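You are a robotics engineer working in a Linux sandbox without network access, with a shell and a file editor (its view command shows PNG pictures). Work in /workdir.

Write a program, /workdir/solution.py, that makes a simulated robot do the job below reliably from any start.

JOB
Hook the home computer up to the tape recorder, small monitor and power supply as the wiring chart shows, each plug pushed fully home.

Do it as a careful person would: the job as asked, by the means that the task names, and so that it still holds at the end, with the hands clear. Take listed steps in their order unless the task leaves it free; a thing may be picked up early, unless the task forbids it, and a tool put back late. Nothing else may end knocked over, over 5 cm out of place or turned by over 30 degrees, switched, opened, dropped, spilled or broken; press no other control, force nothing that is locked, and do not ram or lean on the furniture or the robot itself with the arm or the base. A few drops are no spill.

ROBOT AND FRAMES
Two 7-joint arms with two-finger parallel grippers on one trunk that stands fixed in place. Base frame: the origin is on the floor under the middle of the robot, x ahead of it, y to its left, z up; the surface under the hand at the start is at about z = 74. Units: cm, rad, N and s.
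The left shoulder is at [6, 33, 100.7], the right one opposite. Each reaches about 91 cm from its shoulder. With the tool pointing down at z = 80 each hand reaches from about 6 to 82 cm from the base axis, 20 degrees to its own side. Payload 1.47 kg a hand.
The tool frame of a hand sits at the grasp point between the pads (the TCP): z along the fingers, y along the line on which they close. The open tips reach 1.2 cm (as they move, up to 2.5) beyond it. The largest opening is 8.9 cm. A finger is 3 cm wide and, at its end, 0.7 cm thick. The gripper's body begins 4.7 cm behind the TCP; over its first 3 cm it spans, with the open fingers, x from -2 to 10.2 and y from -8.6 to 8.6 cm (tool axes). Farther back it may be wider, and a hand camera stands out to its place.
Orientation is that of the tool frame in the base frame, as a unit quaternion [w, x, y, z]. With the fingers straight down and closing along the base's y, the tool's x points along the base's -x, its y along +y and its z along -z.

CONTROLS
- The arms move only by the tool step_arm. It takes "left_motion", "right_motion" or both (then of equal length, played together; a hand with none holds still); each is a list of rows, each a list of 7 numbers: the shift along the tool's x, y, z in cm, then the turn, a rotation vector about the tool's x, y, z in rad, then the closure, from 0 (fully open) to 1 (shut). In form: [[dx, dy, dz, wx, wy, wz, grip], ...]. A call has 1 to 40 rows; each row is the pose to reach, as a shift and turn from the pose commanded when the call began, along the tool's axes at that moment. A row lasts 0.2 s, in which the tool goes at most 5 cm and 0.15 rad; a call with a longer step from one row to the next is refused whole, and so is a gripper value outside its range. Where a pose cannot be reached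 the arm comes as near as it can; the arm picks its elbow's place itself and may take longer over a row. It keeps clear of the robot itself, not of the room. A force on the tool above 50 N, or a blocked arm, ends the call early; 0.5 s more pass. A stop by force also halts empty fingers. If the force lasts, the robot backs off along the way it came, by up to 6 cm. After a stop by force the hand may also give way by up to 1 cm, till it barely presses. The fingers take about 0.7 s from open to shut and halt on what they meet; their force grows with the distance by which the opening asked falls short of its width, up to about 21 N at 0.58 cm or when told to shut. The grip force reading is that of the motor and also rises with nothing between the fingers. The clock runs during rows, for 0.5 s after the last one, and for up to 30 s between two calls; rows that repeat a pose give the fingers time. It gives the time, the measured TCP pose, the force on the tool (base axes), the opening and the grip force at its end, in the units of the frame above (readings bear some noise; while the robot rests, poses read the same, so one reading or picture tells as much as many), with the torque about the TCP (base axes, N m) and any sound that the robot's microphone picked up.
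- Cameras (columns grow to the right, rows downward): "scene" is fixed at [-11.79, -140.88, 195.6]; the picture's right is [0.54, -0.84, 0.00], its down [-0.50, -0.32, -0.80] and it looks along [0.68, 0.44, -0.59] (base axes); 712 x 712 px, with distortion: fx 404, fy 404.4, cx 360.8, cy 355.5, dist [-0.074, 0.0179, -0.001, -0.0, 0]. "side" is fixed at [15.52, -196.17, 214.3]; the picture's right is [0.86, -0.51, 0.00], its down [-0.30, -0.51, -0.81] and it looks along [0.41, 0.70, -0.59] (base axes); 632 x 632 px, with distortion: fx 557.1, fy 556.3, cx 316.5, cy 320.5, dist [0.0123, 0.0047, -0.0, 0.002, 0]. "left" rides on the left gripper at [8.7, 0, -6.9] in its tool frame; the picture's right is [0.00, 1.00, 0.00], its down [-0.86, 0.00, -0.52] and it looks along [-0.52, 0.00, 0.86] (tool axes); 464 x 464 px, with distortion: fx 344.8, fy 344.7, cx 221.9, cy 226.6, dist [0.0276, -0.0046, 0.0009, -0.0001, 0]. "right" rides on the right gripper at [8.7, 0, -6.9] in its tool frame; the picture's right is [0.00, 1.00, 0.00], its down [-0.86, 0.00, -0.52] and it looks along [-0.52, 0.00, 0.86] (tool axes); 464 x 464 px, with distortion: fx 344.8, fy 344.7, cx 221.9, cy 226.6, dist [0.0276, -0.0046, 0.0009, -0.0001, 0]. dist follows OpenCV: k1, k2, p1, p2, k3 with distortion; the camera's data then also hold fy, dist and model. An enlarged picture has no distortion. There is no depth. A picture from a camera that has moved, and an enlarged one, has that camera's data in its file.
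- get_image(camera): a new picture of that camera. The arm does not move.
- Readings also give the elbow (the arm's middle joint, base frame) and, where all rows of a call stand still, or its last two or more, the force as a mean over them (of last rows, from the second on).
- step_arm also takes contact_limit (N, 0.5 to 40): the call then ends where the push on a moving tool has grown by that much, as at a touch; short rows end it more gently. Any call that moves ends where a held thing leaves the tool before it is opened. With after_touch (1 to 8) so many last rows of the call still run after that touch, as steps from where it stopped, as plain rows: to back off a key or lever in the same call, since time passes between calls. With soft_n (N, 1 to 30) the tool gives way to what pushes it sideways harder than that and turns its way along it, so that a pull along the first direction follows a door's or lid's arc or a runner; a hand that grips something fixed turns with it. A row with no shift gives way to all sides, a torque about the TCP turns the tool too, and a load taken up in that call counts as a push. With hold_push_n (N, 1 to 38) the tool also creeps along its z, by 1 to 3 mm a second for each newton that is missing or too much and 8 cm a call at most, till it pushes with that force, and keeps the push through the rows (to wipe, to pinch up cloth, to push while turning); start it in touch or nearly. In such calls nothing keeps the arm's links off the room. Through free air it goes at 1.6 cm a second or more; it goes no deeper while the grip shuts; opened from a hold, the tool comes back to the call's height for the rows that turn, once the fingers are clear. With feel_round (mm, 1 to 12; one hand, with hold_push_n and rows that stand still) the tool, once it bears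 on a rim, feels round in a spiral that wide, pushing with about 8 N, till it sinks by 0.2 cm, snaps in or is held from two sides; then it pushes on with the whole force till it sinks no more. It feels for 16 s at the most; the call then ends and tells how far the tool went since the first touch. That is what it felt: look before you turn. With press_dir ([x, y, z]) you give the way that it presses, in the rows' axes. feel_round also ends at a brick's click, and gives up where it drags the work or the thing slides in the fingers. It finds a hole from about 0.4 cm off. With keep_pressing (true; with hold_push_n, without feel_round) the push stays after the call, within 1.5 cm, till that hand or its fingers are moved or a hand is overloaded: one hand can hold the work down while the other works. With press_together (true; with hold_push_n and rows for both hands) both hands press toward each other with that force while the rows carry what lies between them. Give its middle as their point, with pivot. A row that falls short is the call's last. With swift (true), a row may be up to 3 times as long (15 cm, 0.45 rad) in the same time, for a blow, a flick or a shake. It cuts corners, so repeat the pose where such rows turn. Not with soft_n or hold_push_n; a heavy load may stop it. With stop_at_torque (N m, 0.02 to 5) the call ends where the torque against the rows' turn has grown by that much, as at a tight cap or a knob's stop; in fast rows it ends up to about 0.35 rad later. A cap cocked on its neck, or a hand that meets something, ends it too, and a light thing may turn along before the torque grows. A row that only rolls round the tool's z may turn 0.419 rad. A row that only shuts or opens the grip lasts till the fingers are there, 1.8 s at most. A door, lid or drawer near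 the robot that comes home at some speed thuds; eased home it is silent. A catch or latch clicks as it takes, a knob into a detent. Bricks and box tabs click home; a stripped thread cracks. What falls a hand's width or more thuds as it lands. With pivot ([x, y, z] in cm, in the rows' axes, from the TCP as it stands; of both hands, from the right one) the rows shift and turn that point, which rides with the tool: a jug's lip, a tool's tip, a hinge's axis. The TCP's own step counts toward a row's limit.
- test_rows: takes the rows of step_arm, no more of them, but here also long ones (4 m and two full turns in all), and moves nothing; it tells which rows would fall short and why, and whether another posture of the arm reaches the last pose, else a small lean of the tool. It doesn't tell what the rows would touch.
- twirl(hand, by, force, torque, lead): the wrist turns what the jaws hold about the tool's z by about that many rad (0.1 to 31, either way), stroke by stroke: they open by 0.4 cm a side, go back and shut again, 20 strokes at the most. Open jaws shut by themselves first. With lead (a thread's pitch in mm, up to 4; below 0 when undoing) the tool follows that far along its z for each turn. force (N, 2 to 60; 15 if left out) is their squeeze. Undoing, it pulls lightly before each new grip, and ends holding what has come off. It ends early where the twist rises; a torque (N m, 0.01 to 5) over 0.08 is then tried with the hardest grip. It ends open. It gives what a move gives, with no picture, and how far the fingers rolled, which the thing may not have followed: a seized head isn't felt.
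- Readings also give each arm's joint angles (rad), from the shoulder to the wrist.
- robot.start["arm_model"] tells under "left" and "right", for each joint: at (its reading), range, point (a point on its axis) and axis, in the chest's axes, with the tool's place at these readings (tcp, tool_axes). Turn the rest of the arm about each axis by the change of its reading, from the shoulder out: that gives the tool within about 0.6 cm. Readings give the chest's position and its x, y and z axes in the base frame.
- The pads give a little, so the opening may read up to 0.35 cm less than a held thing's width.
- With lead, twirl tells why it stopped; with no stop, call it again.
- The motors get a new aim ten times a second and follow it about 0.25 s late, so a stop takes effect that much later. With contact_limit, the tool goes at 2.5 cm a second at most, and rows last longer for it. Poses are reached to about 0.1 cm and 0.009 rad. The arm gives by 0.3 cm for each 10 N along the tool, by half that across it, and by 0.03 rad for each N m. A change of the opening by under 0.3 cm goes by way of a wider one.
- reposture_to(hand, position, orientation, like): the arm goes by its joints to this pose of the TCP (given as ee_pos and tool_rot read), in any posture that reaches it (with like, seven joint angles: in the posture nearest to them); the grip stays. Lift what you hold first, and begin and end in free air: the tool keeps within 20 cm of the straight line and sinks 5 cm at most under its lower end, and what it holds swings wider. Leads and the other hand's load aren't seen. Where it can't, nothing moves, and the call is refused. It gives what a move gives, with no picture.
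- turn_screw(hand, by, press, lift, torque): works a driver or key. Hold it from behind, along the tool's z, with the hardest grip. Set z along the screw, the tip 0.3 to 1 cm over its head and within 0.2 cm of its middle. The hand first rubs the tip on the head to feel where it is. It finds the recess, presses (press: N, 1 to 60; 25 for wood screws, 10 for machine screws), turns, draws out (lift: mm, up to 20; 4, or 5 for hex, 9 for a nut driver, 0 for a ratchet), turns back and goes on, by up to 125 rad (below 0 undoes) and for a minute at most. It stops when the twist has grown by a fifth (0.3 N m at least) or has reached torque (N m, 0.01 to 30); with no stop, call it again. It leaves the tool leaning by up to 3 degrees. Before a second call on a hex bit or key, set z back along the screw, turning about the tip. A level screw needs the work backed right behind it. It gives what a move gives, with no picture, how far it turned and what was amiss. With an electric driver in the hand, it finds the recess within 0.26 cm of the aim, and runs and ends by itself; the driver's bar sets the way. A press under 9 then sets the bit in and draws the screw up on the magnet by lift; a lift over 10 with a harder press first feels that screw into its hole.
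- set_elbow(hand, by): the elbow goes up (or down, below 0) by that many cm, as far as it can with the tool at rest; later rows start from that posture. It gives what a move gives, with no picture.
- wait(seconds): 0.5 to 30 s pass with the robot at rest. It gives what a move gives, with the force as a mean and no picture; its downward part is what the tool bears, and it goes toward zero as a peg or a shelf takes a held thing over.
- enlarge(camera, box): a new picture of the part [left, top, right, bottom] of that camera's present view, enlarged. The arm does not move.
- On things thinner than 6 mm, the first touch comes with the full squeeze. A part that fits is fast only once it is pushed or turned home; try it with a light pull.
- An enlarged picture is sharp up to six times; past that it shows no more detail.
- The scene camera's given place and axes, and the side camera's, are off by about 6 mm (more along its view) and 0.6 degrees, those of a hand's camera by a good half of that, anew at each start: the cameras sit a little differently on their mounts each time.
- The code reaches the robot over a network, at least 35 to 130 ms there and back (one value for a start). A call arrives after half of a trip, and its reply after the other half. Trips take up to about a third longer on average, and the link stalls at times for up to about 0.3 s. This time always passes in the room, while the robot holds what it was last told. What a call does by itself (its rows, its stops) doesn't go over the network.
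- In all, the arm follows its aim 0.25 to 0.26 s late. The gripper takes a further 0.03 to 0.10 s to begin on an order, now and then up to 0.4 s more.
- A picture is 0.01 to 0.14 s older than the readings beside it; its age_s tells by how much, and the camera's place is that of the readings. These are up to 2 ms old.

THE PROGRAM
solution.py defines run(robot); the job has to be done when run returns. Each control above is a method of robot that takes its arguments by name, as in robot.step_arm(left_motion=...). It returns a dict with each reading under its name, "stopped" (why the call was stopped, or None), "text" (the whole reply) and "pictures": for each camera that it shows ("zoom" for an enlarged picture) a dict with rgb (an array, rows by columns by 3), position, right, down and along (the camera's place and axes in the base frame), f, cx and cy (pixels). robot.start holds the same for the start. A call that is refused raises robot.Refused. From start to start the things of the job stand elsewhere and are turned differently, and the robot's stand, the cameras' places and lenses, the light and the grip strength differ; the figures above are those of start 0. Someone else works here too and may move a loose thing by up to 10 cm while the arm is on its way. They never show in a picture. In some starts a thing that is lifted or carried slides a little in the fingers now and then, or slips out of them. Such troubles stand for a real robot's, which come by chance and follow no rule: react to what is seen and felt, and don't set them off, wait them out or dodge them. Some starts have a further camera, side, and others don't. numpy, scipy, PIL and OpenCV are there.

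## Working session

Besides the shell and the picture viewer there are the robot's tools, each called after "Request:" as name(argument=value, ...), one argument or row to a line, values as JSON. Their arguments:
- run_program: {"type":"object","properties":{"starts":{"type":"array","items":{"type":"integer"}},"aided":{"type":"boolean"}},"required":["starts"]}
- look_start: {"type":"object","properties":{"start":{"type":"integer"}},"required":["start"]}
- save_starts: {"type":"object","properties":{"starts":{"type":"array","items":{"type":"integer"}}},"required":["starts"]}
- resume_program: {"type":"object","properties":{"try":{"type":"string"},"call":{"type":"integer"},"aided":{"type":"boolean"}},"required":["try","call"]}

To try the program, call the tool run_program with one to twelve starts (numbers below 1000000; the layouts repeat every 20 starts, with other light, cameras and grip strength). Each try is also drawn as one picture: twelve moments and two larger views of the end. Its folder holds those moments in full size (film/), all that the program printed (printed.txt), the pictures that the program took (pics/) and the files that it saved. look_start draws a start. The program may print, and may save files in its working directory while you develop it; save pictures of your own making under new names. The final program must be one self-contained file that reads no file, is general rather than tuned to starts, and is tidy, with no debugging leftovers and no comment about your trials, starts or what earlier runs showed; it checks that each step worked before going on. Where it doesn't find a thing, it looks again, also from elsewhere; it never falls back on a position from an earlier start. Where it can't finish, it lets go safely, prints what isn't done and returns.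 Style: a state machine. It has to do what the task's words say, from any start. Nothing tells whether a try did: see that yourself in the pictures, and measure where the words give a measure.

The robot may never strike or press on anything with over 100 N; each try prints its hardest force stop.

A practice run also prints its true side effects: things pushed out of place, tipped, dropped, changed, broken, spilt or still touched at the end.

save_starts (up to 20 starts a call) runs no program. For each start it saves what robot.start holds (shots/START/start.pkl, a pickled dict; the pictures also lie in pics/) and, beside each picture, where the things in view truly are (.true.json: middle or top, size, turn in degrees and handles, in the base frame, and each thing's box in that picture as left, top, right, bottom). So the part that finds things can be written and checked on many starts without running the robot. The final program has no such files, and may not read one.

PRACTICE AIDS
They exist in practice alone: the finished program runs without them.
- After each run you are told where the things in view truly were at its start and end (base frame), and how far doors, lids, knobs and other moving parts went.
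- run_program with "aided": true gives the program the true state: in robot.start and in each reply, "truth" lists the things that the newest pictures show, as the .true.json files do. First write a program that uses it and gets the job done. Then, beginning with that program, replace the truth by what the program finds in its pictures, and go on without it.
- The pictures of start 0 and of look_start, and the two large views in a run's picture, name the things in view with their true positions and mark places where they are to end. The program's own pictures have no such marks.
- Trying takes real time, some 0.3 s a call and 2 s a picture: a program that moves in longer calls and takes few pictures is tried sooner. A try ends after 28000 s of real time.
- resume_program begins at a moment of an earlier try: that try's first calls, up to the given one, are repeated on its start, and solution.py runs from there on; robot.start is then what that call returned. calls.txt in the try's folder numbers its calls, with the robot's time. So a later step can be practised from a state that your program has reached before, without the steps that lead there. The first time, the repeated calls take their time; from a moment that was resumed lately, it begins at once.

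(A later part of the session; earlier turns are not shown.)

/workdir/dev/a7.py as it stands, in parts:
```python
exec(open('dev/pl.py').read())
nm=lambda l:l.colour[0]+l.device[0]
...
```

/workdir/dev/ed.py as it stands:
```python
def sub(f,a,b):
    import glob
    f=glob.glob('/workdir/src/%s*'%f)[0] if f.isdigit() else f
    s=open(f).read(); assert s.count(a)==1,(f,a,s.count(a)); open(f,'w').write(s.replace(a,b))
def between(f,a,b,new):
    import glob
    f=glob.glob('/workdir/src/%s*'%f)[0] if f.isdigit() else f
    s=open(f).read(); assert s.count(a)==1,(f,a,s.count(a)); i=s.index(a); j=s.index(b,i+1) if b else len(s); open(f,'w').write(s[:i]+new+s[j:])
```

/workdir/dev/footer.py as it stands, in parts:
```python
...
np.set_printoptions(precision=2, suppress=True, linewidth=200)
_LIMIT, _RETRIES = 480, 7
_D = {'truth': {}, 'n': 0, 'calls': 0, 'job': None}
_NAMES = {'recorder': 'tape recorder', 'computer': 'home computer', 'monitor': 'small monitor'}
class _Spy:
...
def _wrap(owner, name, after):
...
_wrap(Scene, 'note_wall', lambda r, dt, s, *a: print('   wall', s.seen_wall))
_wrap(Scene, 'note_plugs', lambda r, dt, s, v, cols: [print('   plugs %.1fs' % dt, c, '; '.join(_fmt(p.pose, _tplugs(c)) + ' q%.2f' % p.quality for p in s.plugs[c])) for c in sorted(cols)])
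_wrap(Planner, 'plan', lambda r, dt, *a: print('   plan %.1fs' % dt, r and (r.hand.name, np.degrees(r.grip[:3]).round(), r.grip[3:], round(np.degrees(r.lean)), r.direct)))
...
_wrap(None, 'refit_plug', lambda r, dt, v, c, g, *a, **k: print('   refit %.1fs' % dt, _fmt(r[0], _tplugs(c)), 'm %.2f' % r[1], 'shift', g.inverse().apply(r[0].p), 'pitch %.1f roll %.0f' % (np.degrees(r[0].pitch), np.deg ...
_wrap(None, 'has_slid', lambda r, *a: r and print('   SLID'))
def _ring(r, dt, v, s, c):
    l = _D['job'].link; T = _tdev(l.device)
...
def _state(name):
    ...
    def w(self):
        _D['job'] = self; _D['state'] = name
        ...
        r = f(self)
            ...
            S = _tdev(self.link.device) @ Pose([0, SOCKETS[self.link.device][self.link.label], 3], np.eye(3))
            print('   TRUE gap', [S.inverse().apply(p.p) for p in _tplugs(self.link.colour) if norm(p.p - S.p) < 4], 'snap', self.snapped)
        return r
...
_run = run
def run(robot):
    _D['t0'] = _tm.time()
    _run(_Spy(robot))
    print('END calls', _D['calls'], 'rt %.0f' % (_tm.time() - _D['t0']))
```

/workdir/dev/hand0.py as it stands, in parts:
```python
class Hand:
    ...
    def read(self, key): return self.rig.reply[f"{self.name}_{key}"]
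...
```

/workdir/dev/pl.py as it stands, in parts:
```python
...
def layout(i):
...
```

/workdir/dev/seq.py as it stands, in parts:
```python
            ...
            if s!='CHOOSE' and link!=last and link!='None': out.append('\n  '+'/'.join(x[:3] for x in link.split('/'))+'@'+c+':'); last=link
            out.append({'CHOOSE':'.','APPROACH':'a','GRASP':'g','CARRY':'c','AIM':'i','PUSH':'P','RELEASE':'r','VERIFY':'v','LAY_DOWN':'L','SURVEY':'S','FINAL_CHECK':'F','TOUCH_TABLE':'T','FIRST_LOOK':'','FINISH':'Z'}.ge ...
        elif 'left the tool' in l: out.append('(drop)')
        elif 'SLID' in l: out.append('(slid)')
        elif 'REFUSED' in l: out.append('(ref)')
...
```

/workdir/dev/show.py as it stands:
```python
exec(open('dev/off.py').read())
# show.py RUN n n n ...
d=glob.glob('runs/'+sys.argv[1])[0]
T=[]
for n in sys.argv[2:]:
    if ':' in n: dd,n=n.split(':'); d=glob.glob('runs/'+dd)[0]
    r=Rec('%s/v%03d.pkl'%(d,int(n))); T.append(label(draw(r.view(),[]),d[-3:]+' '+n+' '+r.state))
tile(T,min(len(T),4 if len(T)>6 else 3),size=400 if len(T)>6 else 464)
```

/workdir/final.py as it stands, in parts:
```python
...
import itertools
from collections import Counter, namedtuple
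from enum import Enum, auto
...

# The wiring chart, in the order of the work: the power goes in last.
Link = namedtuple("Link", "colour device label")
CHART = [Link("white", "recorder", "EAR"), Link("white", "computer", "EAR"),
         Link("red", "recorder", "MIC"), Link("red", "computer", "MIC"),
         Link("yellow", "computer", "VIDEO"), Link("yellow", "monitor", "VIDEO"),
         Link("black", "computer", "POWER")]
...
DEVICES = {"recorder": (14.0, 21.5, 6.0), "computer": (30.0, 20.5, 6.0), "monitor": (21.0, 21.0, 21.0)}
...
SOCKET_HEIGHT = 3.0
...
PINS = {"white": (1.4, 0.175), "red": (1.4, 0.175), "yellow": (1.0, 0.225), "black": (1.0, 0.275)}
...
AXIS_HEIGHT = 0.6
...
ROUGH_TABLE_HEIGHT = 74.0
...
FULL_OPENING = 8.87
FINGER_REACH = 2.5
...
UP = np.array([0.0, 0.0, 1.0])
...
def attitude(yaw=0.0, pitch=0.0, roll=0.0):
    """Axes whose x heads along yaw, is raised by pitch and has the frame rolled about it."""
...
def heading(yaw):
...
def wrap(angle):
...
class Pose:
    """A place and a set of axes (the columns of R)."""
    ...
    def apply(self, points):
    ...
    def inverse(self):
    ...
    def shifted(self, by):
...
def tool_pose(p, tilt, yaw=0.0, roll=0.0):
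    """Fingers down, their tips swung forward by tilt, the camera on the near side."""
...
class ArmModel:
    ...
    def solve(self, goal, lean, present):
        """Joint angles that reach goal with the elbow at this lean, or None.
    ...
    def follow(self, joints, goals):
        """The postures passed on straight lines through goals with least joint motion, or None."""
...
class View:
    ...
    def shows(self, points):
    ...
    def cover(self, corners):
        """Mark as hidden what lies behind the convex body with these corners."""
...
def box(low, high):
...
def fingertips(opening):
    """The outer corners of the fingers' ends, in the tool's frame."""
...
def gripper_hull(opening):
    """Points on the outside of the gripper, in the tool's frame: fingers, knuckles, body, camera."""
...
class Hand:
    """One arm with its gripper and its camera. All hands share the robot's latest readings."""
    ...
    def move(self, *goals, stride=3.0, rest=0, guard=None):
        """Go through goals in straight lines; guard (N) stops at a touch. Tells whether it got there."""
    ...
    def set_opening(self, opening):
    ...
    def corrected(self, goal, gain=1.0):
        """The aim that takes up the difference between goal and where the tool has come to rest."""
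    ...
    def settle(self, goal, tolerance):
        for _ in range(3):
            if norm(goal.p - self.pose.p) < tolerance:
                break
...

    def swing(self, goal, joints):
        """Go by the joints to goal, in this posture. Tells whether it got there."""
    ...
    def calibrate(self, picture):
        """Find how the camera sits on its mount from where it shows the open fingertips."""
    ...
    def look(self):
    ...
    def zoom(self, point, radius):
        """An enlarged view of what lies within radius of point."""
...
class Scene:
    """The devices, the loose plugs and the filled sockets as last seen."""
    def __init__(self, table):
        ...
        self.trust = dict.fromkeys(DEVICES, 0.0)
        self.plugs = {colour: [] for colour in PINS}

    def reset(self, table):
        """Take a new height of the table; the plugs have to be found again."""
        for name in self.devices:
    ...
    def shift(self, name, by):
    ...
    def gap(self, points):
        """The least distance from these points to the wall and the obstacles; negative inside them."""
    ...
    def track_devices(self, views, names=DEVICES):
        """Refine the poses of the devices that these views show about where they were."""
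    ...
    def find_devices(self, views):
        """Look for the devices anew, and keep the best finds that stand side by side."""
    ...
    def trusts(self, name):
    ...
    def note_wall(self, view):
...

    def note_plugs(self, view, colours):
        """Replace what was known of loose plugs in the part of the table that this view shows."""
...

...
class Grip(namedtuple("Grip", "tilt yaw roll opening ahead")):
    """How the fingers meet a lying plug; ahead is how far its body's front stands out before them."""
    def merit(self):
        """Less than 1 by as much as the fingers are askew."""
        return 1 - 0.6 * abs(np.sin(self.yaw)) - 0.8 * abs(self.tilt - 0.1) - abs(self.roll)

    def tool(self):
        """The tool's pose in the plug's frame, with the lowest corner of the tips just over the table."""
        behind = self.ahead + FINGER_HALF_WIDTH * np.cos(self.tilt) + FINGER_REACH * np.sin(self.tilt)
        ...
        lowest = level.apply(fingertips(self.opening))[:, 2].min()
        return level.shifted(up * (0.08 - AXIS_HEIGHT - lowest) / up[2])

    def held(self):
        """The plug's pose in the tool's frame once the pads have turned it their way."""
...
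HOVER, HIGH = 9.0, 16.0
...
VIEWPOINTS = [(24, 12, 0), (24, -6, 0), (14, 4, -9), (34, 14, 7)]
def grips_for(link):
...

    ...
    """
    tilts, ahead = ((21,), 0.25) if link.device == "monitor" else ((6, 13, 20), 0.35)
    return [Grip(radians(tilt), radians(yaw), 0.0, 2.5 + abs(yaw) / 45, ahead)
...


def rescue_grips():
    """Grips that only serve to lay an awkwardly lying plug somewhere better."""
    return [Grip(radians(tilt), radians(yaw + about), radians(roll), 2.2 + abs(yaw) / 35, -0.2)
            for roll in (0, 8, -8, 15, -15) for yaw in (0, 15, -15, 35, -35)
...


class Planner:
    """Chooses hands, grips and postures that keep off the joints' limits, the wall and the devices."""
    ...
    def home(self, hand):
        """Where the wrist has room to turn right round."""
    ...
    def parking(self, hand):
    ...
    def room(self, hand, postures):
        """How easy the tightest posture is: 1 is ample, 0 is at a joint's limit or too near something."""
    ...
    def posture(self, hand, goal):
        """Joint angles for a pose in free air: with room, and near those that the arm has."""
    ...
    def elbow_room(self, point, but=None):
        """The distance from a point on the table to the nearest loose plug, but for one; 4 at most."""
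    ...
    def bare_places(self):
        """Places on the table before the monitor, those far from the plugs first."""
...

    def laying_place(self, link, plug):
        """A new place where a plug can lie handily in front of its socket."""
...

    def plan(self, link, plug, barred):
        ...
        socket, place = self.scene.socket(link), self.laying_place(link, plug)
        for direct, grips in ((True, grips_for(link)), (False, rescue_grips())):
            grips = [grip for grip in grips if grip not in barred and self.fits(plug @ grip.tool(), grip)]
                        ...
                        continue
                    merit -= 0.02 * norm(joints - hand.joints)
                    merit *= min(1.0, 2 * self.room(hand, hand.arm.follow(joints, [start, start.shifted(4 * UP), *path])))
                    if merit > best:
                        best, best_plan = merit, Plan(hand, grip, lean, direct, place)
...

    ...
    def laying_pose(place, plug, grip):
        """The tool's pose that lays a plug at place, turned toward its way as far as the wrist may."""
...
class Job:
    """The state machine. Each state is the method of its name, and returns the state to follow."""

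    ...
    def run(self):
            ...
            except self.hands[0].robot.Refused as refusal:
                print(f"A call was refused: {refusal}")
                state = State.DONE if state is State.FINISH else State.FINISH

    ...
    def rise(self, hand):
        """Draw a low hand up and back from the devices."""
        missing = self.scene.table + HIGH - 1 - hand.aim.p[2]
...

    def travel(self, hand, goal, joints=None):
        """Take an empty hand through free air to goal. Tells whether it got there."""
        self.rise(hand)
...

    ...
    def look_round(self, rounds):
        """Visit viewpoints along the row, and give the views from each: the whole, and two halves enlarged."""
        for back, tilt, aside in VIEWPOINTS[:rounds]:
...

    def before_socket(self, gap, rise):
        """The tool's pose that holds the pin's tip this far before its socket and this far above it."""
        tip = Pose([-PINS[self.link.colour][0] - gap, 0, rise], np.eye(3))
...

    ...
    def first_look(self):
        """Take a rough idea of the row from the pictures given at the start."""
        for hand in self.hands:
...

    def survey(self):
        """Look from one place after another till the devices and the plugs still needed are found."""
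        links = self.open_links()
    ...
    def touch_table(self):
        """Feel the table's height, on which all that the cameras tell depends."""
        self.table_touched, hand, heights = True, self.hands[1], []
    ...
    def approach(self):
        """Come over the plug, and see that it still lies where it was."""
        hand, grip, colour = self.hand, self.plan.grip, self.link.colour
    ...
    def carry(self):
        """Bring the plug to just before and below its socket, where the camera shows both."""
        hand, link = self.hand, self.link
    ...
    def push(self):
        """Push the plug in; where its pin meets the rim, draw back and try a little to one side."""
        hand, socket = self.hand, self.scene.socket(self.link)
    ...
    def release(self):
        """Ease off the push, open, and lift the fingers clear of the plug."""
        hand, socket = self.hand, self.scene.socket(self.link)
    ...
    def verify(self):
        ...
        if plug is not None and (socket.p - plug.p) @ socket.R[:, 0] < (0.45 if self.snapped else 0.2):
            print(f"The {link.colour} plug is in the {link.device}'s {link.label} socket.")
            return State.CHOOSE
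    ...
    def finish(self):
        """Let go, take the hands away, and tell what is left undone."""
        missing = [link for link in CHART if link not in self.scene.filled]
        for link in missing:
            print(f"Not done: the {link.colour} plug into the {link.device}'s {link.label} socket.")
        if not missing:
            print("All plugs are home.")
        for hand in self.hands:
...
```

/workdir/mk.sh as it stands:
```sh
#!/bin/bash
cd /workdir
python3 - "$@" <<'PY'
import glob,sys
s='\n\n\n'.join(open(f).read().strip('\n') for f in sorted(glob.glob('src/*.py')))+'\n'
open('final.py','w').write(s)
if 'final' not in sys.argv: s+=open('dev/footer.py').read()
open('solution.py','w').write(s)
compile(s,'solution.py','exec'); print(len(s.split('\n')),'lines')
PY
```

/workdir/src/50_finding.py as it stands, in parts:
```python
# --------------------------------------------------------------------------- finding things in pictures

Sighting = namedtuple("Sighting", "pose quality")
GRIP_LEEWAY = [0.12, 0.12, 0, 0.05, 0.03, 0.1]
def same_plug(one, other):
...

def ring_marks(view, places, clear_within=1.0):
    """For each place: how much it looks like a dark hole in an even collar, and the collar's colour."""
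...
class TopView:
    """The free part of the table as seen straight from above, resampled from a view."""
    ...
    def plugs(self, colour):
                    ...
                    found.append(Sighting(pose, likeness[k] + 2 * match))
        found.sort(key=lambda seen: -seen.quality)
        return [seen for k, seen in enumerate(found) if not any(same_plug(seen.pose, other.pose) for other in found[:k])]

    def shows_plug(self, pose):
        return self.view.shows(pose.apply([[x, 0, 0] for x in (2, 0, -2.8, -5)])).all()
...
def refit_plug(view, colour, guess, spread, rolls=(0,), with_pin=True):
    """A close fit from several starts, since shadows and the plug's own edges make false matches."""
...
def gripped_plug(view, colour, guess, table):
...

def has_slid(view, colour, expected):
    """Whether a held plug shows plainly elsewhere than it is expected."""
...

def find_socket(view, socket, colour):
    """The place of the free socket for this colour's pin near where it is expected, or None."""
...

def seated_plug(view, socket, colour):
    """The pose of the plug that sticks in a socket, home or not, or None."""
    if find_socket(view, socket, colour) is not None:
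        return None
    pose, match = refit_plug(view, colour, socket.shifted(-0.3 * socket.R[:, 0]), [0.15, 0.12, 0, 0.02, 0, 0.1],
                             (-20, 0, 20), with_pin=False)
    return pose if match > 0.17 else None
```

```bash
cd /workdir && cp -r src src_v010 && python3 - <<'E'
exec(open('dev/ed.py').read())
# ---- finding
between('50','def has_slid(','def find_socket(','')
between('50','def seated_plug(',None,'''def seated_plug(view, socket, colour):
    """The pose of the plug that sticks in a socket, home or not, or None."""
    for out in (0.2, 1.0):
        pose, match = refit_plug(view, colour, socket.shifted(-out * socket.R[:, 0]), [0.15, 0.12, 0, 0.02, 0, 0.1],
                                 (-20, 0, 20), with_pin=False)
        if match > 0.33:
            return pose
    return None
''')
# ---- hand
sub('60','''            if norm(goal.p - self.pose.p) < tolerance:''','''            if norm(goal.p - self.pose.p) < tolerance or norm(self.force) > 5:''')
# ---- scene
sub('70','''        self.plugs = {colour: [] for colour in PINS}

    def reset''','''        self.plugs = {colour: [] for colour in PINS}
        self.doubted = {colour: [] for colour in PINS}

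    def reset''')
between('70','    def note_plugs(',None,'''    def note_plugs(self, view, colours, fading=0.6):
        """Note the loose plugs that a view shows. Older sightings in its field lose that much quality."""
        for link in self.filled:
            view.cover(self.socket(link).apply(box([-4, -0.8, -0.7], [0, 0.8, 0.7])))
        top = TopView(view, self.table + AXIS_HEIGHT, self.is_free)
        for colour in colours:
            new = [Sighting(pose, quality - 0.3 * self.doubts(colour, pose)) for pose, quality in top.plugs(colour)]
            old = [Sighting(pose, quality - fading * top.shows_plug(pose)) for pose, quality in self.plugs[colour]]
            self.plugs[colour] = distinct_plugs(new + [plug for plug in old if plug.quality > 0.7])

    def doubts(self, colour, pose):
        """How often a plug seen at this place could not be taken."""
        return sum(same_plug(pose, other) for other in self.doubted[colour])

    def forget_plug(self, colour, pose):
        self.plugs[colour] = [plug for plug in self.plugs[colour] if not same_plug(plug.pose, pose)]

    def doubt_plug(self, colour, pose):
        self.doubted[colour].append(pose)
        self.forget_plug(colour, pose)

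    def empty_links(self, colour):
        return [link for link in CHART if link.colour == colour and link not in self.filled]

    def loose_plugs(self, colour):
        return self.plugs[colour][:len(self.empty_links(colour))]

    def knows(self, colour):
        """Whether the loose plugs of a lead and the devices that they go to have all been plainly seen."""
        links = self.empty_links(colour)
        return all(self.trusts(link.device) for link in links) and \\
            sum(plug.quality > 1.2 for plug in self.plugs[colour]) >= len(links)

    def plug_for(self, link):
        """The loose plug for a link, so chosen that its lead does not cross itself; or None."""
        links, plugs = self.empty_links(link.colour), [plug.pose for plug in self.loose_plugs(link.colour)]
        if not plugs or not all(self.trusts(other.device) for other in links):
            return None
        if len(plugs) == 1:
            nearest = min(links, key=lambda other: abs(self.socket(other).p[1] - plugs[0].p[1]))
            return plugs[0] if link == nearest else None
        leftmost = max(links, key=lambda other: self.socket(other).p[1])
        return (max if link == leftmost else min)(plugs, key=lambda plug: plug.p[1])

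    def overhang(self, link):
        """From 0 to 1: how squarely the lead would hang from this socket over a loose plug of another."""
        if link.device not in self.devices:
            return 1.0
        places = [self.socket(link).inverse().apply(plug.pose.apply([-1.4, 0, 0]))
                  for colour in PINS if colour != link.colour for plug in self.loose_plugs(colour)]
        return max((max(0, 1 - abs(y) / 5) * np.clip(1 + x / 22, 0, 1) for x, y, _ in places), default=0.0)
''')
sub('50','''def ring_marks(''','''def distinct_plugs(sightings):
    """The sightings with the plainest first, and only one for each place."""
    ranked = sorted(sightings, key=lambda seen: -seen.quality)
    return [seen for k, seen in enumerate(ranked) if not any(same_plug(seen.pose, other.pose) for other in ranked[:k])]


def ring_marks(''')
between('50','        found.sort(key=lambda seen: -seen.quality)','    def shows_plug','''        return distinct_plugs(found)

''')
# ---- planning
sub('80','0.8 * abs(self.tilt - 0.1)','abs(self.tilt - 0.05)')
sub('80','with the lowest corner of the tips just over the table','with the lowest corner of the tips on the table')
sub('80','up * (0.08 - AXIS_HEIGHT - lowest) / up[2]','-up * (AXIS_HEIGHT + lowest) / up[2]')
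between('80','    tilts, ahead = ','\n\ndef rescue_grips','''    tilts = (21,) if link.device == "monitor" else (3, 10, 18)
    return [Grip(radians(tilt), radians(yaw), 0.0, 2.5 + abs(yaw) / 45, 0.35 if tilt < 15 else 0.25)
            for yaw in (0, 12, -12, 24, -24) for tilt in tilts]
''')
between('80','    def laying_place(','        for direct, grips in','''    def laying_place(self, link, plug, attempt):
        """A place where a plug can lie handily in front of its socket; each attempt prefers another."""
        socket = self.scene.socket(link)
        places = [Pose(socket.apply([-x, y, AXIS_HEIGHT - SOCKET_HEIGHT]), socket.R) for y in (0, -2.5, 2.5) for x in (8, 12)]
        first = (attempt - 1) % len(places)
        return max(places[first:] + places[:first], key=lambda place: min(
            self.scene.gap(place.p[None]) / 1.8, 2 * norm(place.p - plug.p), self.elbow_room(place.apply([-1.4, 0, 0]), plug)))

    def plan(self, link, plug, barred, attempt):
        """The best way to take a lying plug to its socket, else to a better place; None if there is none."""
        socket, place = self.scene.socket(link), self.laying_place(link, plug, attempt)
''')
sub('00','from collections import Counter, namedtuple','from collections import Counter, defaultdict, namedtuple')
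sub('00','# The wiring chart, in the order of the work: the power goes in last.','# The wiring chart.')
E
cat > src/90_job.py <<'E'
# --------------------------------------------------------------------------- the job

class State(Enum):
    FIRST_LOOK = auto()
    SURVEY = auto()
    TOUCH_TABLE = auto()
    CHOOSE = auto()
    APPROACH = auto()
    GRASP = auto()
    CARRY = auto()
    AIM = auto()
    PUSH = auto()
    RELEASE = auto()
    VERIFY = auto()
    RESEAT = auto()
    LAY_DOWN = auto()
    FINAL_CHECK = auto()
    REVISIT = auto()
    FINISH = auto()
    DONE = auto()


MOST_ATTEMPTS = 20
ATTEMPTS_IN_A_ROW = 5
SEARCH_OFFSETS = [(0, 0), (0, 0.2), (0, -0.2), (0.2, 0), (-0.2, 0), (0, 0.4), (0, -0.4)]
SNAG_FORCE = 4.0


class Job:
    """The state machine. Each state is the method of its name, and returns the state to follow."""

    def __init__(self, robot):
        self.robot, self.readings = robot, dict(robot.start)
        self.hands = [Hand(robot, name, self.readings) for name in ("left", "right")]
        self.scene = Scene(ROUGH_TABLE_HEIGHT)
        self.planner = Planner(self.scene, self.hands)
        self.table_touched = self.surveyed = self.checked = False
        self.attempts, self.firm_pushes, self.barred = Counter(), Counter(), defaultdict(set)
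        self.pushed_with, self.home, self.unsure = {}, set(), []
        self.link = self.plan = self.plug = self.held = self.held_as_seen = None

    def run(self):
        state = State.FIRST_LOOK
        while state is not State.DONE:
            try:
                state = getattr(self, state.name.lower())()
            except self.robot.Refused as refusal:
                print(f"A call was refused: {refusal}")
                state = State.DONE if state is State.FINISH else State.FINISH

    # ---- helpers

    @property
    def hand(self):
        return self.plan.hand

    @property
    def socket(self):
        return self.scene.socket(self.link)

    @property
    def gripping(self):
        """Whether the fingers are shut on any part of a plug."""
        return self.hand.closure == 1 and self.hand.opening > 0.7

    @property
    def holding(self):
        """Whether the fingers are shut squarely on a plug's body."""
        return self.gripping and 1.1 < self.hand.opening < 1.6

    def rise(self, hand):
        """Draw a low hand up and back from the devices."""
        missing = self.scene.table + HIGH - 1 - hand.aim.p[2]
        if missing > 0:
            lifted = hand.aim.shifted(min(missing, 5) * UP)
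            hand.move(lifted, hand.aim.shifted([-3 if hand.aim.p[0] > 36 else 0, 0, missing + 1]), stride=2.0)

    def travel(self, hand, goal, joints=None):
        """Take an empty hand through free air to goal. Tells whether it got there."""
        self.rise(hand)
        joints = self.planner.posture(hand, goal) if joints is None else joints
        route = None if joints is None else self.planner.route(hand, goal, joints)
        return route is not None and all(hand.swing(*stop) for stop in route)

    def park(self, hand):
        place = self.planner.parking(hand)
        return norm(hand.pose.p - place.p) < 3 or self.travel(hand, place)

    def come_over(self, goal):
        """Bring the planned hand high over goal, in the planned posture. Tells whether it got there."""
        hand, high = self.hand, goal.shifted(HIGH * UP)
        self.park(self.planner.other(hand))
        self.rise(hand)
        if abs(hand.opening - self.plan.grip.opening) > 0.2:
            self.let_go()
        return self.travel(hand, high, hand.arm.solve(high, self.plan.lean, hand.joints))

    def go_down(self, goal):
        """Lower the fingers round a plug and shut them, unless they land on something high."""
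        hand = self.hand
        if hand.move(goal.shifted(1.5 * UP), goal, stride=0.6, rest=1, guard=6):
            hand.settle(goal, 0.1)
        elif 0.15 < hand.pose.p[2] - goal.p[2] < 0.8:
            hand.move(hand.aim.shifted(-0.25 * UP), rest=1)
        if hand.pose.p[2] - goal.p[2] < 0.8:
            hand.set_opening(0)

    def let_go(self):
        self.hand.set_opening(self.plan.grip.opening)

    def look_round(self, rounds):
        """Visit viewpoints along the row, and give the views from each: the whole, and two halves enlarged."""
        for back, tilt, aside in VIEWPOINTS[:rounds]:
            for hand, y in zip((self.hands[0], self.hands[1], self.hands[1]), (23, -15, -35)):
                row = self.scene.row()
                place = [max(32, row[0] - back), min(row[1] + y + aside, self.scene.wall - 15), self.scene.table + 26]
                other = self.planner.other(hand)
                if abs(other.pose.p[1] - place[1]) < 28:
                    self.park(other)
                if not self.travel(hand, tool_pose(place, radians(tilt))):
                    continue
                if hand.opening < FULL_OPENING - 0.1:
                    hand.set_opening(FULL_OPENING)
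                picture = hand.picture()
                hand.calibrate(picture)
                halves = [hand.zoom([row[0] - 2, place[1] + dy, self.scene.table + SOCKET_HEIGHT], 13) for dy in (10, -10)]
                yield hand, [hand.view(picture), *halves]

    def look_here(self):
        """See how the devices stand and the plugs lie under the hand."""
        view = self.hand.look()
        self.scene.track_devices([view])
        self.scene.note_plugs(view, set(PINS) - {self.link.colour})
        self.scene.note_plugs(view, [self.link.colour], fading=9.0)

    def look_again(self):
        self.rise(self.hand)
        self.look_here()
        return State.CHOOSE

    def plugged_links(self, hand, view, links):
        """Those of the links whose socket is in this view of the hand's camera, with a plug right in it."""
        plugged = set()
        for link in (link for link in links if link.device in self.scene.devices):
            socket = self.scene.socket(link)
            if view.shows(socket.apply([[0, 0, 0], [-3, 0, 0]])).all():
                plug = seated_plug(hand.zoom(socket.apply([-1.2, 0, 0]), 3.2), socket, link.colour)
                if plug is not None and (socket.p - plug.p) @ socket.R[:, 0] < 0.65:
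                    plugged.add(link)
        return plugged

    def precedence(self, link):
        """Power last, failing links later, a lead's ends in order, and no lead hung over a loose plug."""
        return (link.label == "POWER", self.attempts[link] // ATTEMPTS_IN_A_ROW,
                self.scene.empty_links(link.colour).index(link), int(10 * self.scene.overhang(link)))

    def note_hold(self, plug):
        """Note how the plug sits in the fingers. Tells whether it can go into its socket so.

        The hand will lean back to level a drooping plug, but not forward, toward the device.
        """
        to_tool, pin = self.hand.pose.inverse(), PINS[self.link.colour][0]
        axes = attitude(plug.yaw, min(plug.pitch, 0))
        self.held_as_seen = to_tool @ plug
        self.held = to_tool @ Pose(plug.apply([pin, 0, 0]) - pin * axes[:, 0], axes)
        hull = (self.socket @ self.held.inverse()).apply(gripper_hull(1.4))
        return radians(-7) < plug.pitch < radians(4.5) and self.scene.gap(hull) > 0

    def before_socket(self, gap, rise):
        """The tool's pose that holds the pin's tip this far before its socket and this far above it."""
        return self.socket @ Pose([-PINS[self.link.colour][0] - gap, 0, rise], np.eye(3)) @ self.held.inverse()

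    def press(self, end, entered=False):
        """Advance by small steps toward end and past the snap. Tells whether the pin met no rim.

        The tool is held to the line, but gives way a little to what guides the pin. A device may
        slide till the rail behind it takes the push.
        """
        hand, link, axes, pin = self.hand, self.link, self.socket.R, PINS[self.link.colour][0]
        give, touched_at, snapped_at = np.zeros(3), None, None
        for _ in range(30):
            on_line = end.shifted(axes @ (give + [(hand.pose.p - end.p) @ axes[:, 0], 0, 0]))
            hand.move(hand.corrected(on_line, 0.9).shifted((0.25 if snapped_at is None else 0.15) * axes[:, 0]), rest=2)
            depth, force = pin + (hand.pose.p - end.p) @ axes[:, 0], hand.force @ axes
            if touched_at is None and -force[0] > 2.2:
                touched_at = depth
            if snapped_at is None and "snap" in self.readings["text"]:
                snapped_at = depth
                self.home.add(link)
            elif snapped_at is not None:
                if -force[0] > 11 or depth > snapped_at + 0.25:
                    break
            elif -force[0] > 7 and not entered and depth < 0.5 and (depth < 0.1 or depth < touched_at + 0.12):
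                return False
            elif -force[0] > 18 or depth > pin + 3:
                self.firm_pushes[link] += 1
                break
            if not self.holding:
                break
            give = np.clip(give + np.where(np.abs(force) > 2, force, 0) * 0.015, [0, -0.4, -0.4], [0, 0.4, 0.08])
        return True

    # ---- states

    def first_look(self):
        """Take a rough idea of the row from the pictures given at the start."""
        for hand in self.hands:
            picture = self.readings["pictures"][hand.name]
            hand.calibrate(picture)
            view = hand.view(picture)
            self.scene.find_devices([view])
            self.scene.note_wall(view)
        return State.SURVEY

    def survey(self):
        """Look from one place after another till the devices and the plugs still needed are found."""
        scene, self.surveyed = self.scene, True
        wanted, least = (PINS, 3) if self.link is None else ([self.link.colour], 1)
        for count, (hand, views) in enumerate(self.look_round(len(VIEWPOINTS)), 1):
            scene.find_devices(views)
            scene.note_wall(views[0])
            overlooked = self.plugged_links(hand, views[0], set(self.pushed_with) - scene.filled)
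            scene.filled |= overlooked
            self.unsure += overlooked
            scene.note_plugs(views[0], [colour for colour in PINS if scene.empty_links(colour)])
            if count >= least and all(scene.knows(colour) for colour in wanted):
                break
        if "computer" not in scene.devices:
            return State.FINISH
        return State.CHOOSE if self.table_touched or "monitor" not in scene.devices else State.TOUCH_TABLE

    def touch_table(self):
        """Feel the table's height, on which all that the cameras tell depends."""
        self.table_touched, hand, heights = True, self.hands[1], []
        hand.set_opening(0)
        for place in self.planner.bare_places()[:3]:
            down = tool_pose(place + (FINGER_REACH + 0.3) * UP, radians(14))
            if not self.travel(hand, down.shifted(HIGH * UP)):
                continue
            if hand.move(down.shifted(1.2 * UP), guard=8):
                hand.move(down.shifted(-2 * UP), stride=0.15, guard=4)
            heights.append(hand.pose.apply(fingertips(0))[:, 2].min())
            if abs(heights[-1] - self.scene.table) < 0.2:
                break
        self.rise(hand)
        if heights and abs(min(heights) - self.scene.table) > 0.2:
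            self.scene.reset(min(heights))
            return State.SURVEY
        return State.CHOOSE

    def choose(self):
        """Take the next link of the chart and the loose plug that suits it, and plan how to join them."""
        if self.unsure:
            self.link = self.unsure.pop()
            return State.REVISIT
        links = [link for link in CHART if link not in self.scene.filled and self.attempts[link] < MOST_ATTEMPTS]
        if not links:
            return State.FINISH if self.checked else State.FINAL_CHECK
        link = self.link = min(links, key=self.precedence)
        if not self.scene.knows(link.colour) and not self.surveyed:
            return State.SURVEY
        self.surveyed = False
        self.attempts[link] += 1
        self.plug = self.scene.plug_for(link)
        plan = self.plug and self.planner.plan(link, self.plug, self.barred[link], self.attempts[link])
        if plan is not None:
            self.plan = plan
            return State.APPROACH
        if self.plug is not None and not self.barred[link]:
            self.scene.doubt_plug(link.colour, self.plug)
        self.barred[link].clear()
        self.attempts[link] += 2
        return State.CHOOSE

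    def approach(self):
        """Come over the plug, and see that it still lies where it was."""
        goal = self.plug @ self.plan.grip.tool()
        if not self.come_over(goal):
            self.barred[self.link].add((self.hand.name, self.plan.lean))
            return State.CHOOSE
        self.hand.move(goal.shifted(HOVER * UP), rest=1)
        self.look_here()
        for seen in self.scene.plugs[self.link.colour]:
            if same_plug(seen.pose, self.plug) and abs(wrap(seen.pose.yaw - self.plug.yaw)) < radians(15):
                self.plug = seen.pose
                return State.GRASP
        return State.CHOOSE

    def grasp(self):
        """Measure the plug from close by, grip it, and see how it sits in the fingers."""
        hand, grip, colour, scene = self.hand, self.plan.grip, self.link.colour, self.scene
        hand.move((self.plug @ grip.tool()).shifted(2.5 * UP), rest=1, guard=6)
        plug, match = refit_plug(hand.zoom(self.plug.apply([-1.2, 0, 0]), 3.2), colour, self.plug, [0.15, 0.12, 0, 0.05, 0, 0])
        scene.forget_plug(colour, self.plug)
        if match > 0.2:
            self.plug = plug
        elif not scene.doubts(colour, self.plug):
            scene.doubt_plug(colour, self.plug)
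            return self.look_again()
        goal = self.plug @ grip.tool()
        self.go_down(goal)
        if not self.holding:
            self.barred[self.link].add(grip)
            scene.doubt_plug(colour, self.plug)
        if not (self.holding and self.plan.direct) or hand.pose.p[2] - goal.p[2] > 0.42 - 0.6 * grip.tilt:
            return State.LAY_DOWN
        tool, squared = hand.pose, grip.held().R
        expected = tool @ Pose(tool.inverse().apply(self.plug.apply([-1.4, 0, 0])) * [1, 0, 1] + 1.4 * squared[:, 0], squared)
        plug, match = gripped_plug(hand.zoom(self.plug.apply([-1.2, 0, 0]), 3.0), colour, expected, scene.table)
        return State.CARRY if match > 0.22 and self.note_hold(plug) else State.LAY_DOWN

    def carry(self):
        """Bring the plug to just before and below its socket, where the camera shows both."""
        hand, link = self.hand, self.link
        lifted = hand.aim.shifted((SOCKET_HEIGHT + 2) * UP)
        if not (hand.move(lifted, self.before_socket(4.0, 2.6), stride=1.0, rest=1, guard=SNAG_FORCE) and self.holding):
            return State.LAY_DOWN
        self.scene.track_devices([hand.look()], [link.device])
        arrived = hand.move(self.before_socket(1.5, -0.7), stride=0.7, rest=1, guard=SNAG_FORCE)
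        if self.holding and not arrived:
            self.scene.trust[link.device] = 0.0
        return State.AIM if self.holding and arrived else State.LAY_DOWN

    def aim(self):
        """Measure the socket and the plug, which may have slid in the fingers, in one picture."""
        hand, link, socket = self.hand, self.link, self.socket
        view = hand.zoom((socket.p + (hand.pose @ self.held).apply([-2.5, 0, 0])) / 2, 3.6)
        place = find_socket(view, socket, link.colour)
        if place is None:
            self.scene.trust[link.device] = 0.0
            return State.LAY_DOWN
        self.scene.shift(link.device, place - socket.p)
        plug, match = refit_plug(view, link.colour, hand.pose @ self.held_as_seen, GRIP_LEEWAY)
        return State.PUSH if match > 0.24 and self.note_hold(plug) else State.LAY_DOWN

    def push(self):
        """Push the plug in; where its pin meets the rim, draw back and try a little to one side."""
        hand, socket = self.hand, self.socket
        self.pushed_with[self.link] = self.plan
        for left, up in SEARCH_OFFSETS:
            end = (socket @ self.held.inverse()).shifted(socket.R @ [0, left, up])
            start = end.shifted(-(PINS[self.link.colour][0] + 0.3) * socket.R[:, 0])
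            hand.move(start, stride=0.5, rest=1)
            hand.settle(start, 0.06)
            if self.press(end) or not self.holding:
                return State.RELEASE
            hand.move(hand.pose.shifted(-0.5 * socket.R[:, 0]))
        return State.LAY_DOWN

    def release(self):
        """Ease off the push, open, and lift the fingers clear of the plug."""
        hand, axis = self.hand, self.socket.R[:, 0]
        hand.move(hand.pose, rest=1)
        self.scene.shift(self.link.device, axis * max(0.0, ((hand.pose @ self.held).p - self.socket.p) @ axis))
        self.let_go()
        hand.move(hand.aim.shifted(-0.6 * axis), hand.aim.shifted(-0.6 * axis + 5 * UP), stride=1.5, rest=1)
        self.checked = False
        return State.VERIFY

    def verify(self):
        """See that the plug sits in its socket. It is home if it snapped, or yields to no further push."""
        link, scene = self.link, self.scene
        scene.filled.add(link)
        self.look_here()
        socket = self.socket
        view = self.hand.zoom(socket.apply([-1.2, 0, 0]), 3.2)
        self.plug = seated_plug(view, socket, link.colour)
        if self.firm_pushes[link] >= 3:
            self.home.add(link)
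        if find_socket(view, socket, link.colour) is not None if self.plug is None \
                else (socket.p - self.plug.p) @ socket.R[:, 0] > 0.75:
            self.home.discard(link)
        if link in self.home:
            print(f"The {link.colour} plug is in the {link.device}'s {link.label} socket.")
            return State.CHOOSE
        self.attempts[link] += 1
        if self.plug is None:
            scene.filled.remove(link)
            self.firm_pushes[link] = 0
            return self.look_again()
        return State.RESEAT if self.attempts[link] < MOST_ATTEMPTS + 3 else State.CHOOSE

    def reseat(self):
        """Grip a plug anew that sticks in its socket but is not home, and push again."""
        hand, axis = self.hand, self.socket.R[:, 0]
        self.go_down((self.plug @ self.plan.grip.held().inverse()).shifted(-0.3 * UP))
        self.held = hand.pose.inverse() @ self.plug
        if self.holding:
            self.press(hand.pose.shifted(axis * ((self.socket.p - self.plug.p) @ axis)), entered=True)
        return State.RELEASE

    def lay_down(self):
        """Lay the plug on the open table, to take it anew; if its lead snags, where it is."""
        hand = self.hand
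        goal = self.planner.laying_pose(self.plan.place, self.plug, self.plan.grip)
        if self.gripping:
            back = hand.aim.shifted(-0.5 * heading(self.plan.place.yaw))
            lifted = back.shifted((goal.p[2] + (4.5 if self.holding else 1.5) - back.p[2]) * UP)
            over = goal.shifted((lifted.p[2] - goal.p[2]) * UP)
            hand.move(back, lifted, over, goal.shifted(0.8 * UP), stride=1.0, guard=SNAG_FORCE)
        if self.gripping:
            hand.move(Pose([*hand.aim.p[:2], goal.p[2] + 0.1], hand.aim.R), stride=0.3, guard=SNAG_FORCE)
        self.let_go()
        return self.look_again()

    def final_check(self):
        """Look along the row once more, and go back to any socket in which no plug is seen."""
        self.checked, unseen = True, set(self.scene.filled)
        for hand, views in self.look_round(2):
            self.scene.find_devices(views)
            unseen -= self.plugged_links(hand, views[0], unseen)
            if not unseen:
                break
        self.unsure = [link for link in unseen if self.attempts[link] < MOST_ATTEMPTS]
        return State.CHOOSE

    def revisit(self):
        """Come over a socket again, with the hand and the posture that put its plug in."""
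        self.plan = self.pushed_with[self.link]
        goal = self.socket @ self.plan.grip.held().inverse()
        if not self.come_over(goal.shifted(-5 * self.socket.R[:, 0])):
            return State.CHOOSE
        self.hand.move(goal.shifted(5 * UP - 1.5 * self.socket.R[:, 0]), rest=1, guard=6)
        return State.VERIFY

    def finish(self):
        """Let go, take the hands away, and tell what is left undone."""
        missing = [link for link in CHART if link not in self.scene.filled & self.home]
        for link in missing:
            print(f"Not done: the {link.colour} plug into the {link.device}'s {link.label} socket.")
        if not missing:
            print("All plugs are home.")
        for hand in self.hands:
            if hand.closure == 1:
                hand.set_opening(3.0)
            self.rise(hand)
        return State.DONE


def run(robot):
    Job(robot).run()
E
python3 - <<'E'
s=open('dev/footer.py').read()
s=s.replace("_LIMIT, _RETRIES = 480, 7","""_LIMIT, _RETRIES = 800, 22
_LOG = open('log.txt', 'w'); _print = print
def print(*a, **k): _print(*a, **k, file=_LOG, flush=True)""")
s=s.replace("_wrap(None, 'has_slid', lambda r, *a: r and print('   SLID'))\n","_wrap(Job, 'note_hold', lambda r, dt, j, p: r or print('   BADHOLD pitch %.1f gap %.2f' % (np.degrees(p.pitch), j.scene.gap((j.socket @ j.held.inverse()).apply(gripper_hull(1.4))))))\n")
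s=s.replace("lambda r, dt, s, v, cols: [print","lambda r, dt, s, v, cols, **k: [s.plugs[c] and print")
s=s.replace("'snap', self.snapped)","'home', self.link in self.home)")
s=s.replace("    _run(_Spy(robot))\n","    try: _run(_Spy(robot))\n    except Exception: print(_tb.format_exc()); _print(_tb.format_exc()[-600:])\n    j = _D['job']; _print('home', len(j.home & j.scene.filled), 'attempts', sum(j.attempts.values()), 'calls', _D['calls'])\n")
open('dev/footer.py','w').write(s)
s=open('dev/seq.py').read()
s=s.replace("elif 'SLID' in l: out.append('(slid)')","elif 'BADHOLD' in l: out.append('(hold%s)'%l.split('pitch')[1].strip().replace(' gap ','/'))").replace("'FINISH':'Z'","'FINISH':'Z','RESEAT':'R','REVISIT':'W'")
open('dev/seq.py','w').write(s)
E
./mk.sh; cat > dev/t12.py <<'E'
exec(open('dev/pl.py').read())
nm=lambda l:l.colour[0]+l.device[0]
for i in range(20):
    sc,hands,pl=layout(i); row=[]; sc.trust=dict.fromkeys(DEVICES,1)
    while len(sc.filled)<7:
        link=min([l for l in CHART if l not in sc.filled],key=lambda l:(l.label=='POWER',sc.empty_links(l.colour).index(l),int(10*sc.overhang(l))))
        plug=sc.plug_for(link); oh=int(10*sc.overhang(link)); p=plug and pl.plan(link,plug,set(),1)
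        if plug: sc.forget_plug(link.colour,plug)
        if p is None: row.append(nm(link)+' NONE'); sc.filled.add(link); continue
        g=p.grip; h=p.hand; S=sc.socket(link); start=plug@g.tool(); end=S@g.held().inverse()
        Q=h.arm.follow(h.arm.solve(start.shifted(HIGH*UP),p.lean,h.joints),[start,start.shifted(4*UP),end.shifted(-5*S.R[:,0]+2*UP),end.shifted(S.R[:,0]),end.shifted([-4,0,9])] if p.direct else [start])
        row.append(nm(link)+('!%d'%oh if oh else '')+' %s%s t%d y%d r%d %.1f'%('' if p.direct else '*',h.name[0],*np.degrees(g[:3]).round(),pl.room(h,Q))); h.joints=Q[-1]; sc.filled.add(link)
    print('%2d'%i,'|'.join('%-17s'%r.replace(' y0','').replace(' r0','') for r in row))
E
export OMP_NUM_THREADS=1 OPENBLAS_NUM_THREADS=1; python3 dev/t12.py
```

```text
1643 linesTraceback (most recent call last):
  File "/workdir/dev/t12.py", line 12, in <module>
    row.append(nm(link)+('!%d'%oh if oh else '')+' %s%s t%d y%d r%d %.1f'%('' if p.direct else '*',h.name[0],*np.degrees(g[:3]).round(),pl.room(h,Q))); h.joints=Q[-1]; sc.filled.add(link)
                                                                                                                                                                 ~^^^^
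TypeError: 'NoneType' object is not subscriptable
```

```bash
cd /workdir && export OMP_NUM_THREADS=1 OPENBLAS_NUM_THREADS=1; python3 - <<'E'
exec(open('dev/ed.py').read())
sub('80','''                    merit -= 0.02 * norm(joints - hand.joints)
                    merit *= min(1.0, 2 * self.room(hand, hand.arm.follow(joints, [start, start.shifted(4 * UP), *path])))
''','''                    room = self.room(hand, hand.arm.follow(joints, [start, start.shifted(4 * UP), *path]))
                    merit = (merit - 0.02 * norm(joints - hand.joints)) * np.clip(2 * room, 0, 1)
''')
E
python3 dev/t12.py
```

```text
 0 wr l t3 0.5      |wc l t3 y-12 0.5 |rr l t3 1.0      |rc l t18 0.4     |yc r t18 0.7     |ym r t21 1.0     |bc r t3 0.5      
 1 wr l t3 1.0      |wc l t3 0.8      |rr l t3 1.0      |rc r t3 0.5      |yc r t3 0.7      |ym r t21 1.0     |bc r t3 0.6      
 2 wr l t3 1.0      |rr l t3 1.0      |rc l t3 0.7      |wc l t3 0.9      |yc r t3 0.6      |ym r t21 y-12 0.5|bc r t10 0.6     
 3 wr l t3 0.8      |wc l t3 y-12 0.5 |rr l t3 0.9      |rc l t10 y-24 0.5|yc r t10 0.4     |ym r t21 1.0     |bc r t3 0.5      
 4 wr l t3 0.9      |rr *l t0 r8 0.5  |yc r t3 0.6      |ym r t21 0.7     |rc!2 l t3 0.6    |wc l t3 0.5      |bc r t3 0.8      
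 5 wr l t3 0.6      |wc l t3 0.5      |rr l t3 1.0      |rc l t10 y12 0.4 |yc r t18 0.8     |ym r t21 1.0     |bc r t3 0.5      
 6 wr l t3 0.6      |wc l t3 0.6      |rr l t3 0.7      |rc l t18 y-12 0.4|yc r t10 0.5     |ym r t21 1.0     |bc r t3 0.5      
 7 wr l t3 0.9      |rr l t3 1.0      |yc r t3 0.7      |ym r t21 0.6     |wc!1 l t3 y-12 0.6|rc l t3 0.5      |bc r t10 0.6     
 8 wr l t3 0.7      |wc l t3 y-12 0.7 |rr l t3 1.0      |yc r t3 0.7      |rc l t3 0.5      |ym r t21 0.6     |bc r t10 0.6     
 9 wr l t3 0.8      |wc l t3 0.7      |rr l t3 0.7      |rc l t10 y-24 0.4|yc r t10 0.5     |ym r t21 0.7     |bc r t3 0.5      
10 wr l t3 0.5      |rr l t3 0.7      |rc l t10 y-12 0.4|wc l t3 0.6      |yc r t18 0.6     |ym r t21 1.0     |bc r t3 0.5      
11 wr l t3 0.7      |rr l t3 0.8      |yc r t10 0.4     |rc l t10 y-24 0.4|wc l t3 y-12 0.5 |ym r t21 1.0     |bc r t3 0.5      
12 wr l t3 0.7      |rr l t3 1.0      |rc l t3 0.5      |wc l t3 0.7      |yc r t3 0.7      |ym r t21 0.5     |bc r t10 0.6     
13 wr l t3 1.0      |rr l t3 1.0      |yc l t3 0.5      |rc l t10 0.6     |wc l t3 1.0      |ym r t21 1.0     |bc r t3 0.6      
14 wr l t3 0.8      |rr l t3 1.0      |rc l t3 0.6      |wc l t3 y-12 0.5 |yc l t3 0.6      |ym r t21 1.0     |bc r t3 0.7      
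15 wr l t3 0.8      |wc l t3 y-12 0.6 |rr l t3 1.0      |rc l t3 0.9      |yc l t3 0.6      |ym r t21 1.0     |bc NONE          
16 wr l t3 0.9      |wc l t3 0.9      |rr l t3 0.8      |rc l t3 0.5      |yc l t3 0.8      |ym r t21 1.0     |bc l t3 1.0      
17 wr l t3 1.0      |wc l t3 1.0      |rr l t3 1.0      |rc l t3 0.7      |yc l t3 0.6      |ym r t21 1.0     |bc r t3 0.9      
18 wr l t3 1.0      |rr l t3 1.0      |rc l t3 y-12 0.6 |wc l t3 0.7      |yc l t3 0.8      |ym r t21 1.0     |bc r t3 0.6      
19 wr l t3 1.0      |wc l t3 0.8      |rr l t3 1.0      |yc r t3 0.8      |rc l t3 0.5      |ym r t21 0.6     |bc r t3 0.6      
```

```bash
cd /workdir && export OMP_NUM_THREADS=1 OPENBLAS_NUM_THREADS=1; python3 - <<'E'
exec(open('dev/pl.py').read())
sc,hands,pl=layout(15); L=CHART[-1]; sc.trust=dict.fromkeys(DEVICES,1)
print({k:(v.p,np.degrees(v.yaw)) for k,v in sc.devices.items()},[(p.pose.p,np.degrees(p.pose.yaw)) for p in sc.plugs['black']])
E
grep -n 'black\|plan' runs/010_start115/printed.txt | tail -22 | cut -c1-170
```

```text
{'computer': (array([58.6, 20.2, 74. ]), np.float64(0.0)), 'recorder': (array([57.75, 44.51, 74.  ]), np.float64(1.0)), 'monitor': (array([ 58.3, -18.5,  74. ]), np.float64(0.0))} [(array([57.24,  5.46, 74.6 ]), np.float64(-42.0))]
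444:APPROACH black/computer/POWER call 289 t 470 rt 840
449:   plugs 0.8s black [51.61  6.2  74.6 ] -7.7 (err [ 0.03 -0.    0.  ] 0.3) q2.11
450:GRASP black/computer/POWER call 293 t 476 rt 848
457:CARRY black/computer/POWER call 298 t 484 rt 858
461:AIM black/computer/POWER call 301 t 493 rt 879
465:PUSH black/computer/POWER call 302 t 493 rt 881
519:LAY_DOWN black/computer/POWER call 355 t 551 rt 1005
525:   plugs 1.0s black [48.56  6.62 74.6 ] -2.8 (err [-0.04  0.07  0.  ] -0.8) q2.11
526:CHOOSE black/computer/POWER call 360 t 564 rt 1030
527:   plan 0.8s ('right', array([6., 0., 0.]), (2.5, 0.35), 25, True)
528:APPROACH black/computer/POWER call 360 t 564 rt 1030
532:   plugs 2.0s black [48.64  6.6  74.6 ] -1.9 (err [0.04 0.05 0.  ] 0.1) q2.12
533:GRASP black/computer/POWER call 363 t 568 rt 1036
543:CARRY black/computer/POWER call 371 t 580 rt 1049
547:AIM black/computer/POWER call 374 t 590 rt 1070
551:PUSH black/computer/POWER call 375 t 590 rt 1071
562:RELEASE black/computer/POWER call 385 t 603 rt 1097
566:VERIFY black/computer/POWER call 388 t 607 rt 1101
571:The black plug is in the computer's POWER socket.
573:CHOOSE black/computer/POWER call 390 t 607 rt 1105
574:FINAL_CHECK black/computer/POWER call 390 t 607 rt 1105
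605:FINISH black/computer/POWER call 408 t 629 rt 1148
```

```bash
cd /workdir && export OMP_NUM_THREADS=1 OPENBLAS_NUM_THREADS=1; grep -n -A14 '^APPROACH black' runs/010_start115/printed.txt | sed -n '1,22p' | cut -c1-190; python3 dev/show.py '010_start115' 60 61 62
```

```text
357:APPROACH black/computer/POWER call 219 t 370 rt 652
358-   #220 step r 5 p [ 52.37 -12.28  90.1 ] F [-0.7 -0.6  0. ] w 2.53/0  
359-   #221 repo r [ 0.8 -1.1 -0.5  2.4 -0.5  1.6 -2.8] p [ 32.02 -34.   108.02] F [-0.3  0.1  0. ] w 2.53/0  
360-   #222 step l 4 p [ 32.01  40.03 108.02] F [0.4 0.3 0.4] w 2.82/0  
361-   route left [55.12  7.21 92.94] None
362-CHOOSE black/computer/POWER call 222 t 378 rt 658
363-   plan 2.1s ('right', array([20., 12.,  0.]), (2.7666666666666666, 0.35), 40, True)
364:APPROACH black/computer/POWER call 222 t 378 rt 660
365-   #223 step r 4 p [ 31.98 -34.01 107.99] F [-0.7  0.1 -0.6] w 2.79/0  
366-   #224 repo r [-1.6 -0.8  2.1  1.5  0.4  1.1 -2.1] p [55.1   7.22 92.97] F [ 0.  -0.3  0.5] w 2.79/0  
367-   #225 step r 4 p [54.84  7.33 85.9 ] F [ 0.1  0.3 -0.3] w 2.79/0  
368-   v060   track ['[59.48 19.85 74.  ] -0.1 (err [0.03 0.05 0.  ] -0.1)']
369-   plugs 1.2s black [57.18  5.52 74.6 ] -41.8 (err [-0.08 -0.    0.  ] 0.2) q2.03; [57.13 -1.24 74.6 ] -5.0 (err [ 4.41 -5.06  0.  ] 37.0) q0.77
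370-GRASP black/computer/POWER call 226 t 388 rt 669
371-   #227 step r 4 p [55.06  7.12 79.36] F [-0.2  0.5  0.2] w 2.79/0  
372-   v061   refit 0.2s [57.2   5.51 74.6 ] -41.3 (err [-0.06  0.01  0.  ] 0.7) m 0.54 shift [0.02 0.01 0.  ] pitch 0.0 roll 0
373-   #229 step r 6 p [55.13  7.02 76.92] F [-0.2 -0.9 -0.3] w 2.79/0  
374-   #230 step r 4 p [55.15  7.03 77.05] F [-0.2 -0.3  2.7] w 1.35/28  
375-   v062   refit 2.1s [57.53  5.54 74.63] -33.2 (err [ 0.12  0.14 -0.07] 1.8) m 0.39 shift [ 0.23 -0.13  0.03] pitch 0.3 roll 11
376-   held [57.43  5.6  74.69] -33.2 (err [ 0.01  0.13 -0.01] 1.8)
377-CARRY black/computer/POWER call 231 t 396 rt 682
378-   #232 step r 11 p [51.84  9.29 81.91] F [ 0.3 -0.9  1. ] w 1.35/28  
```

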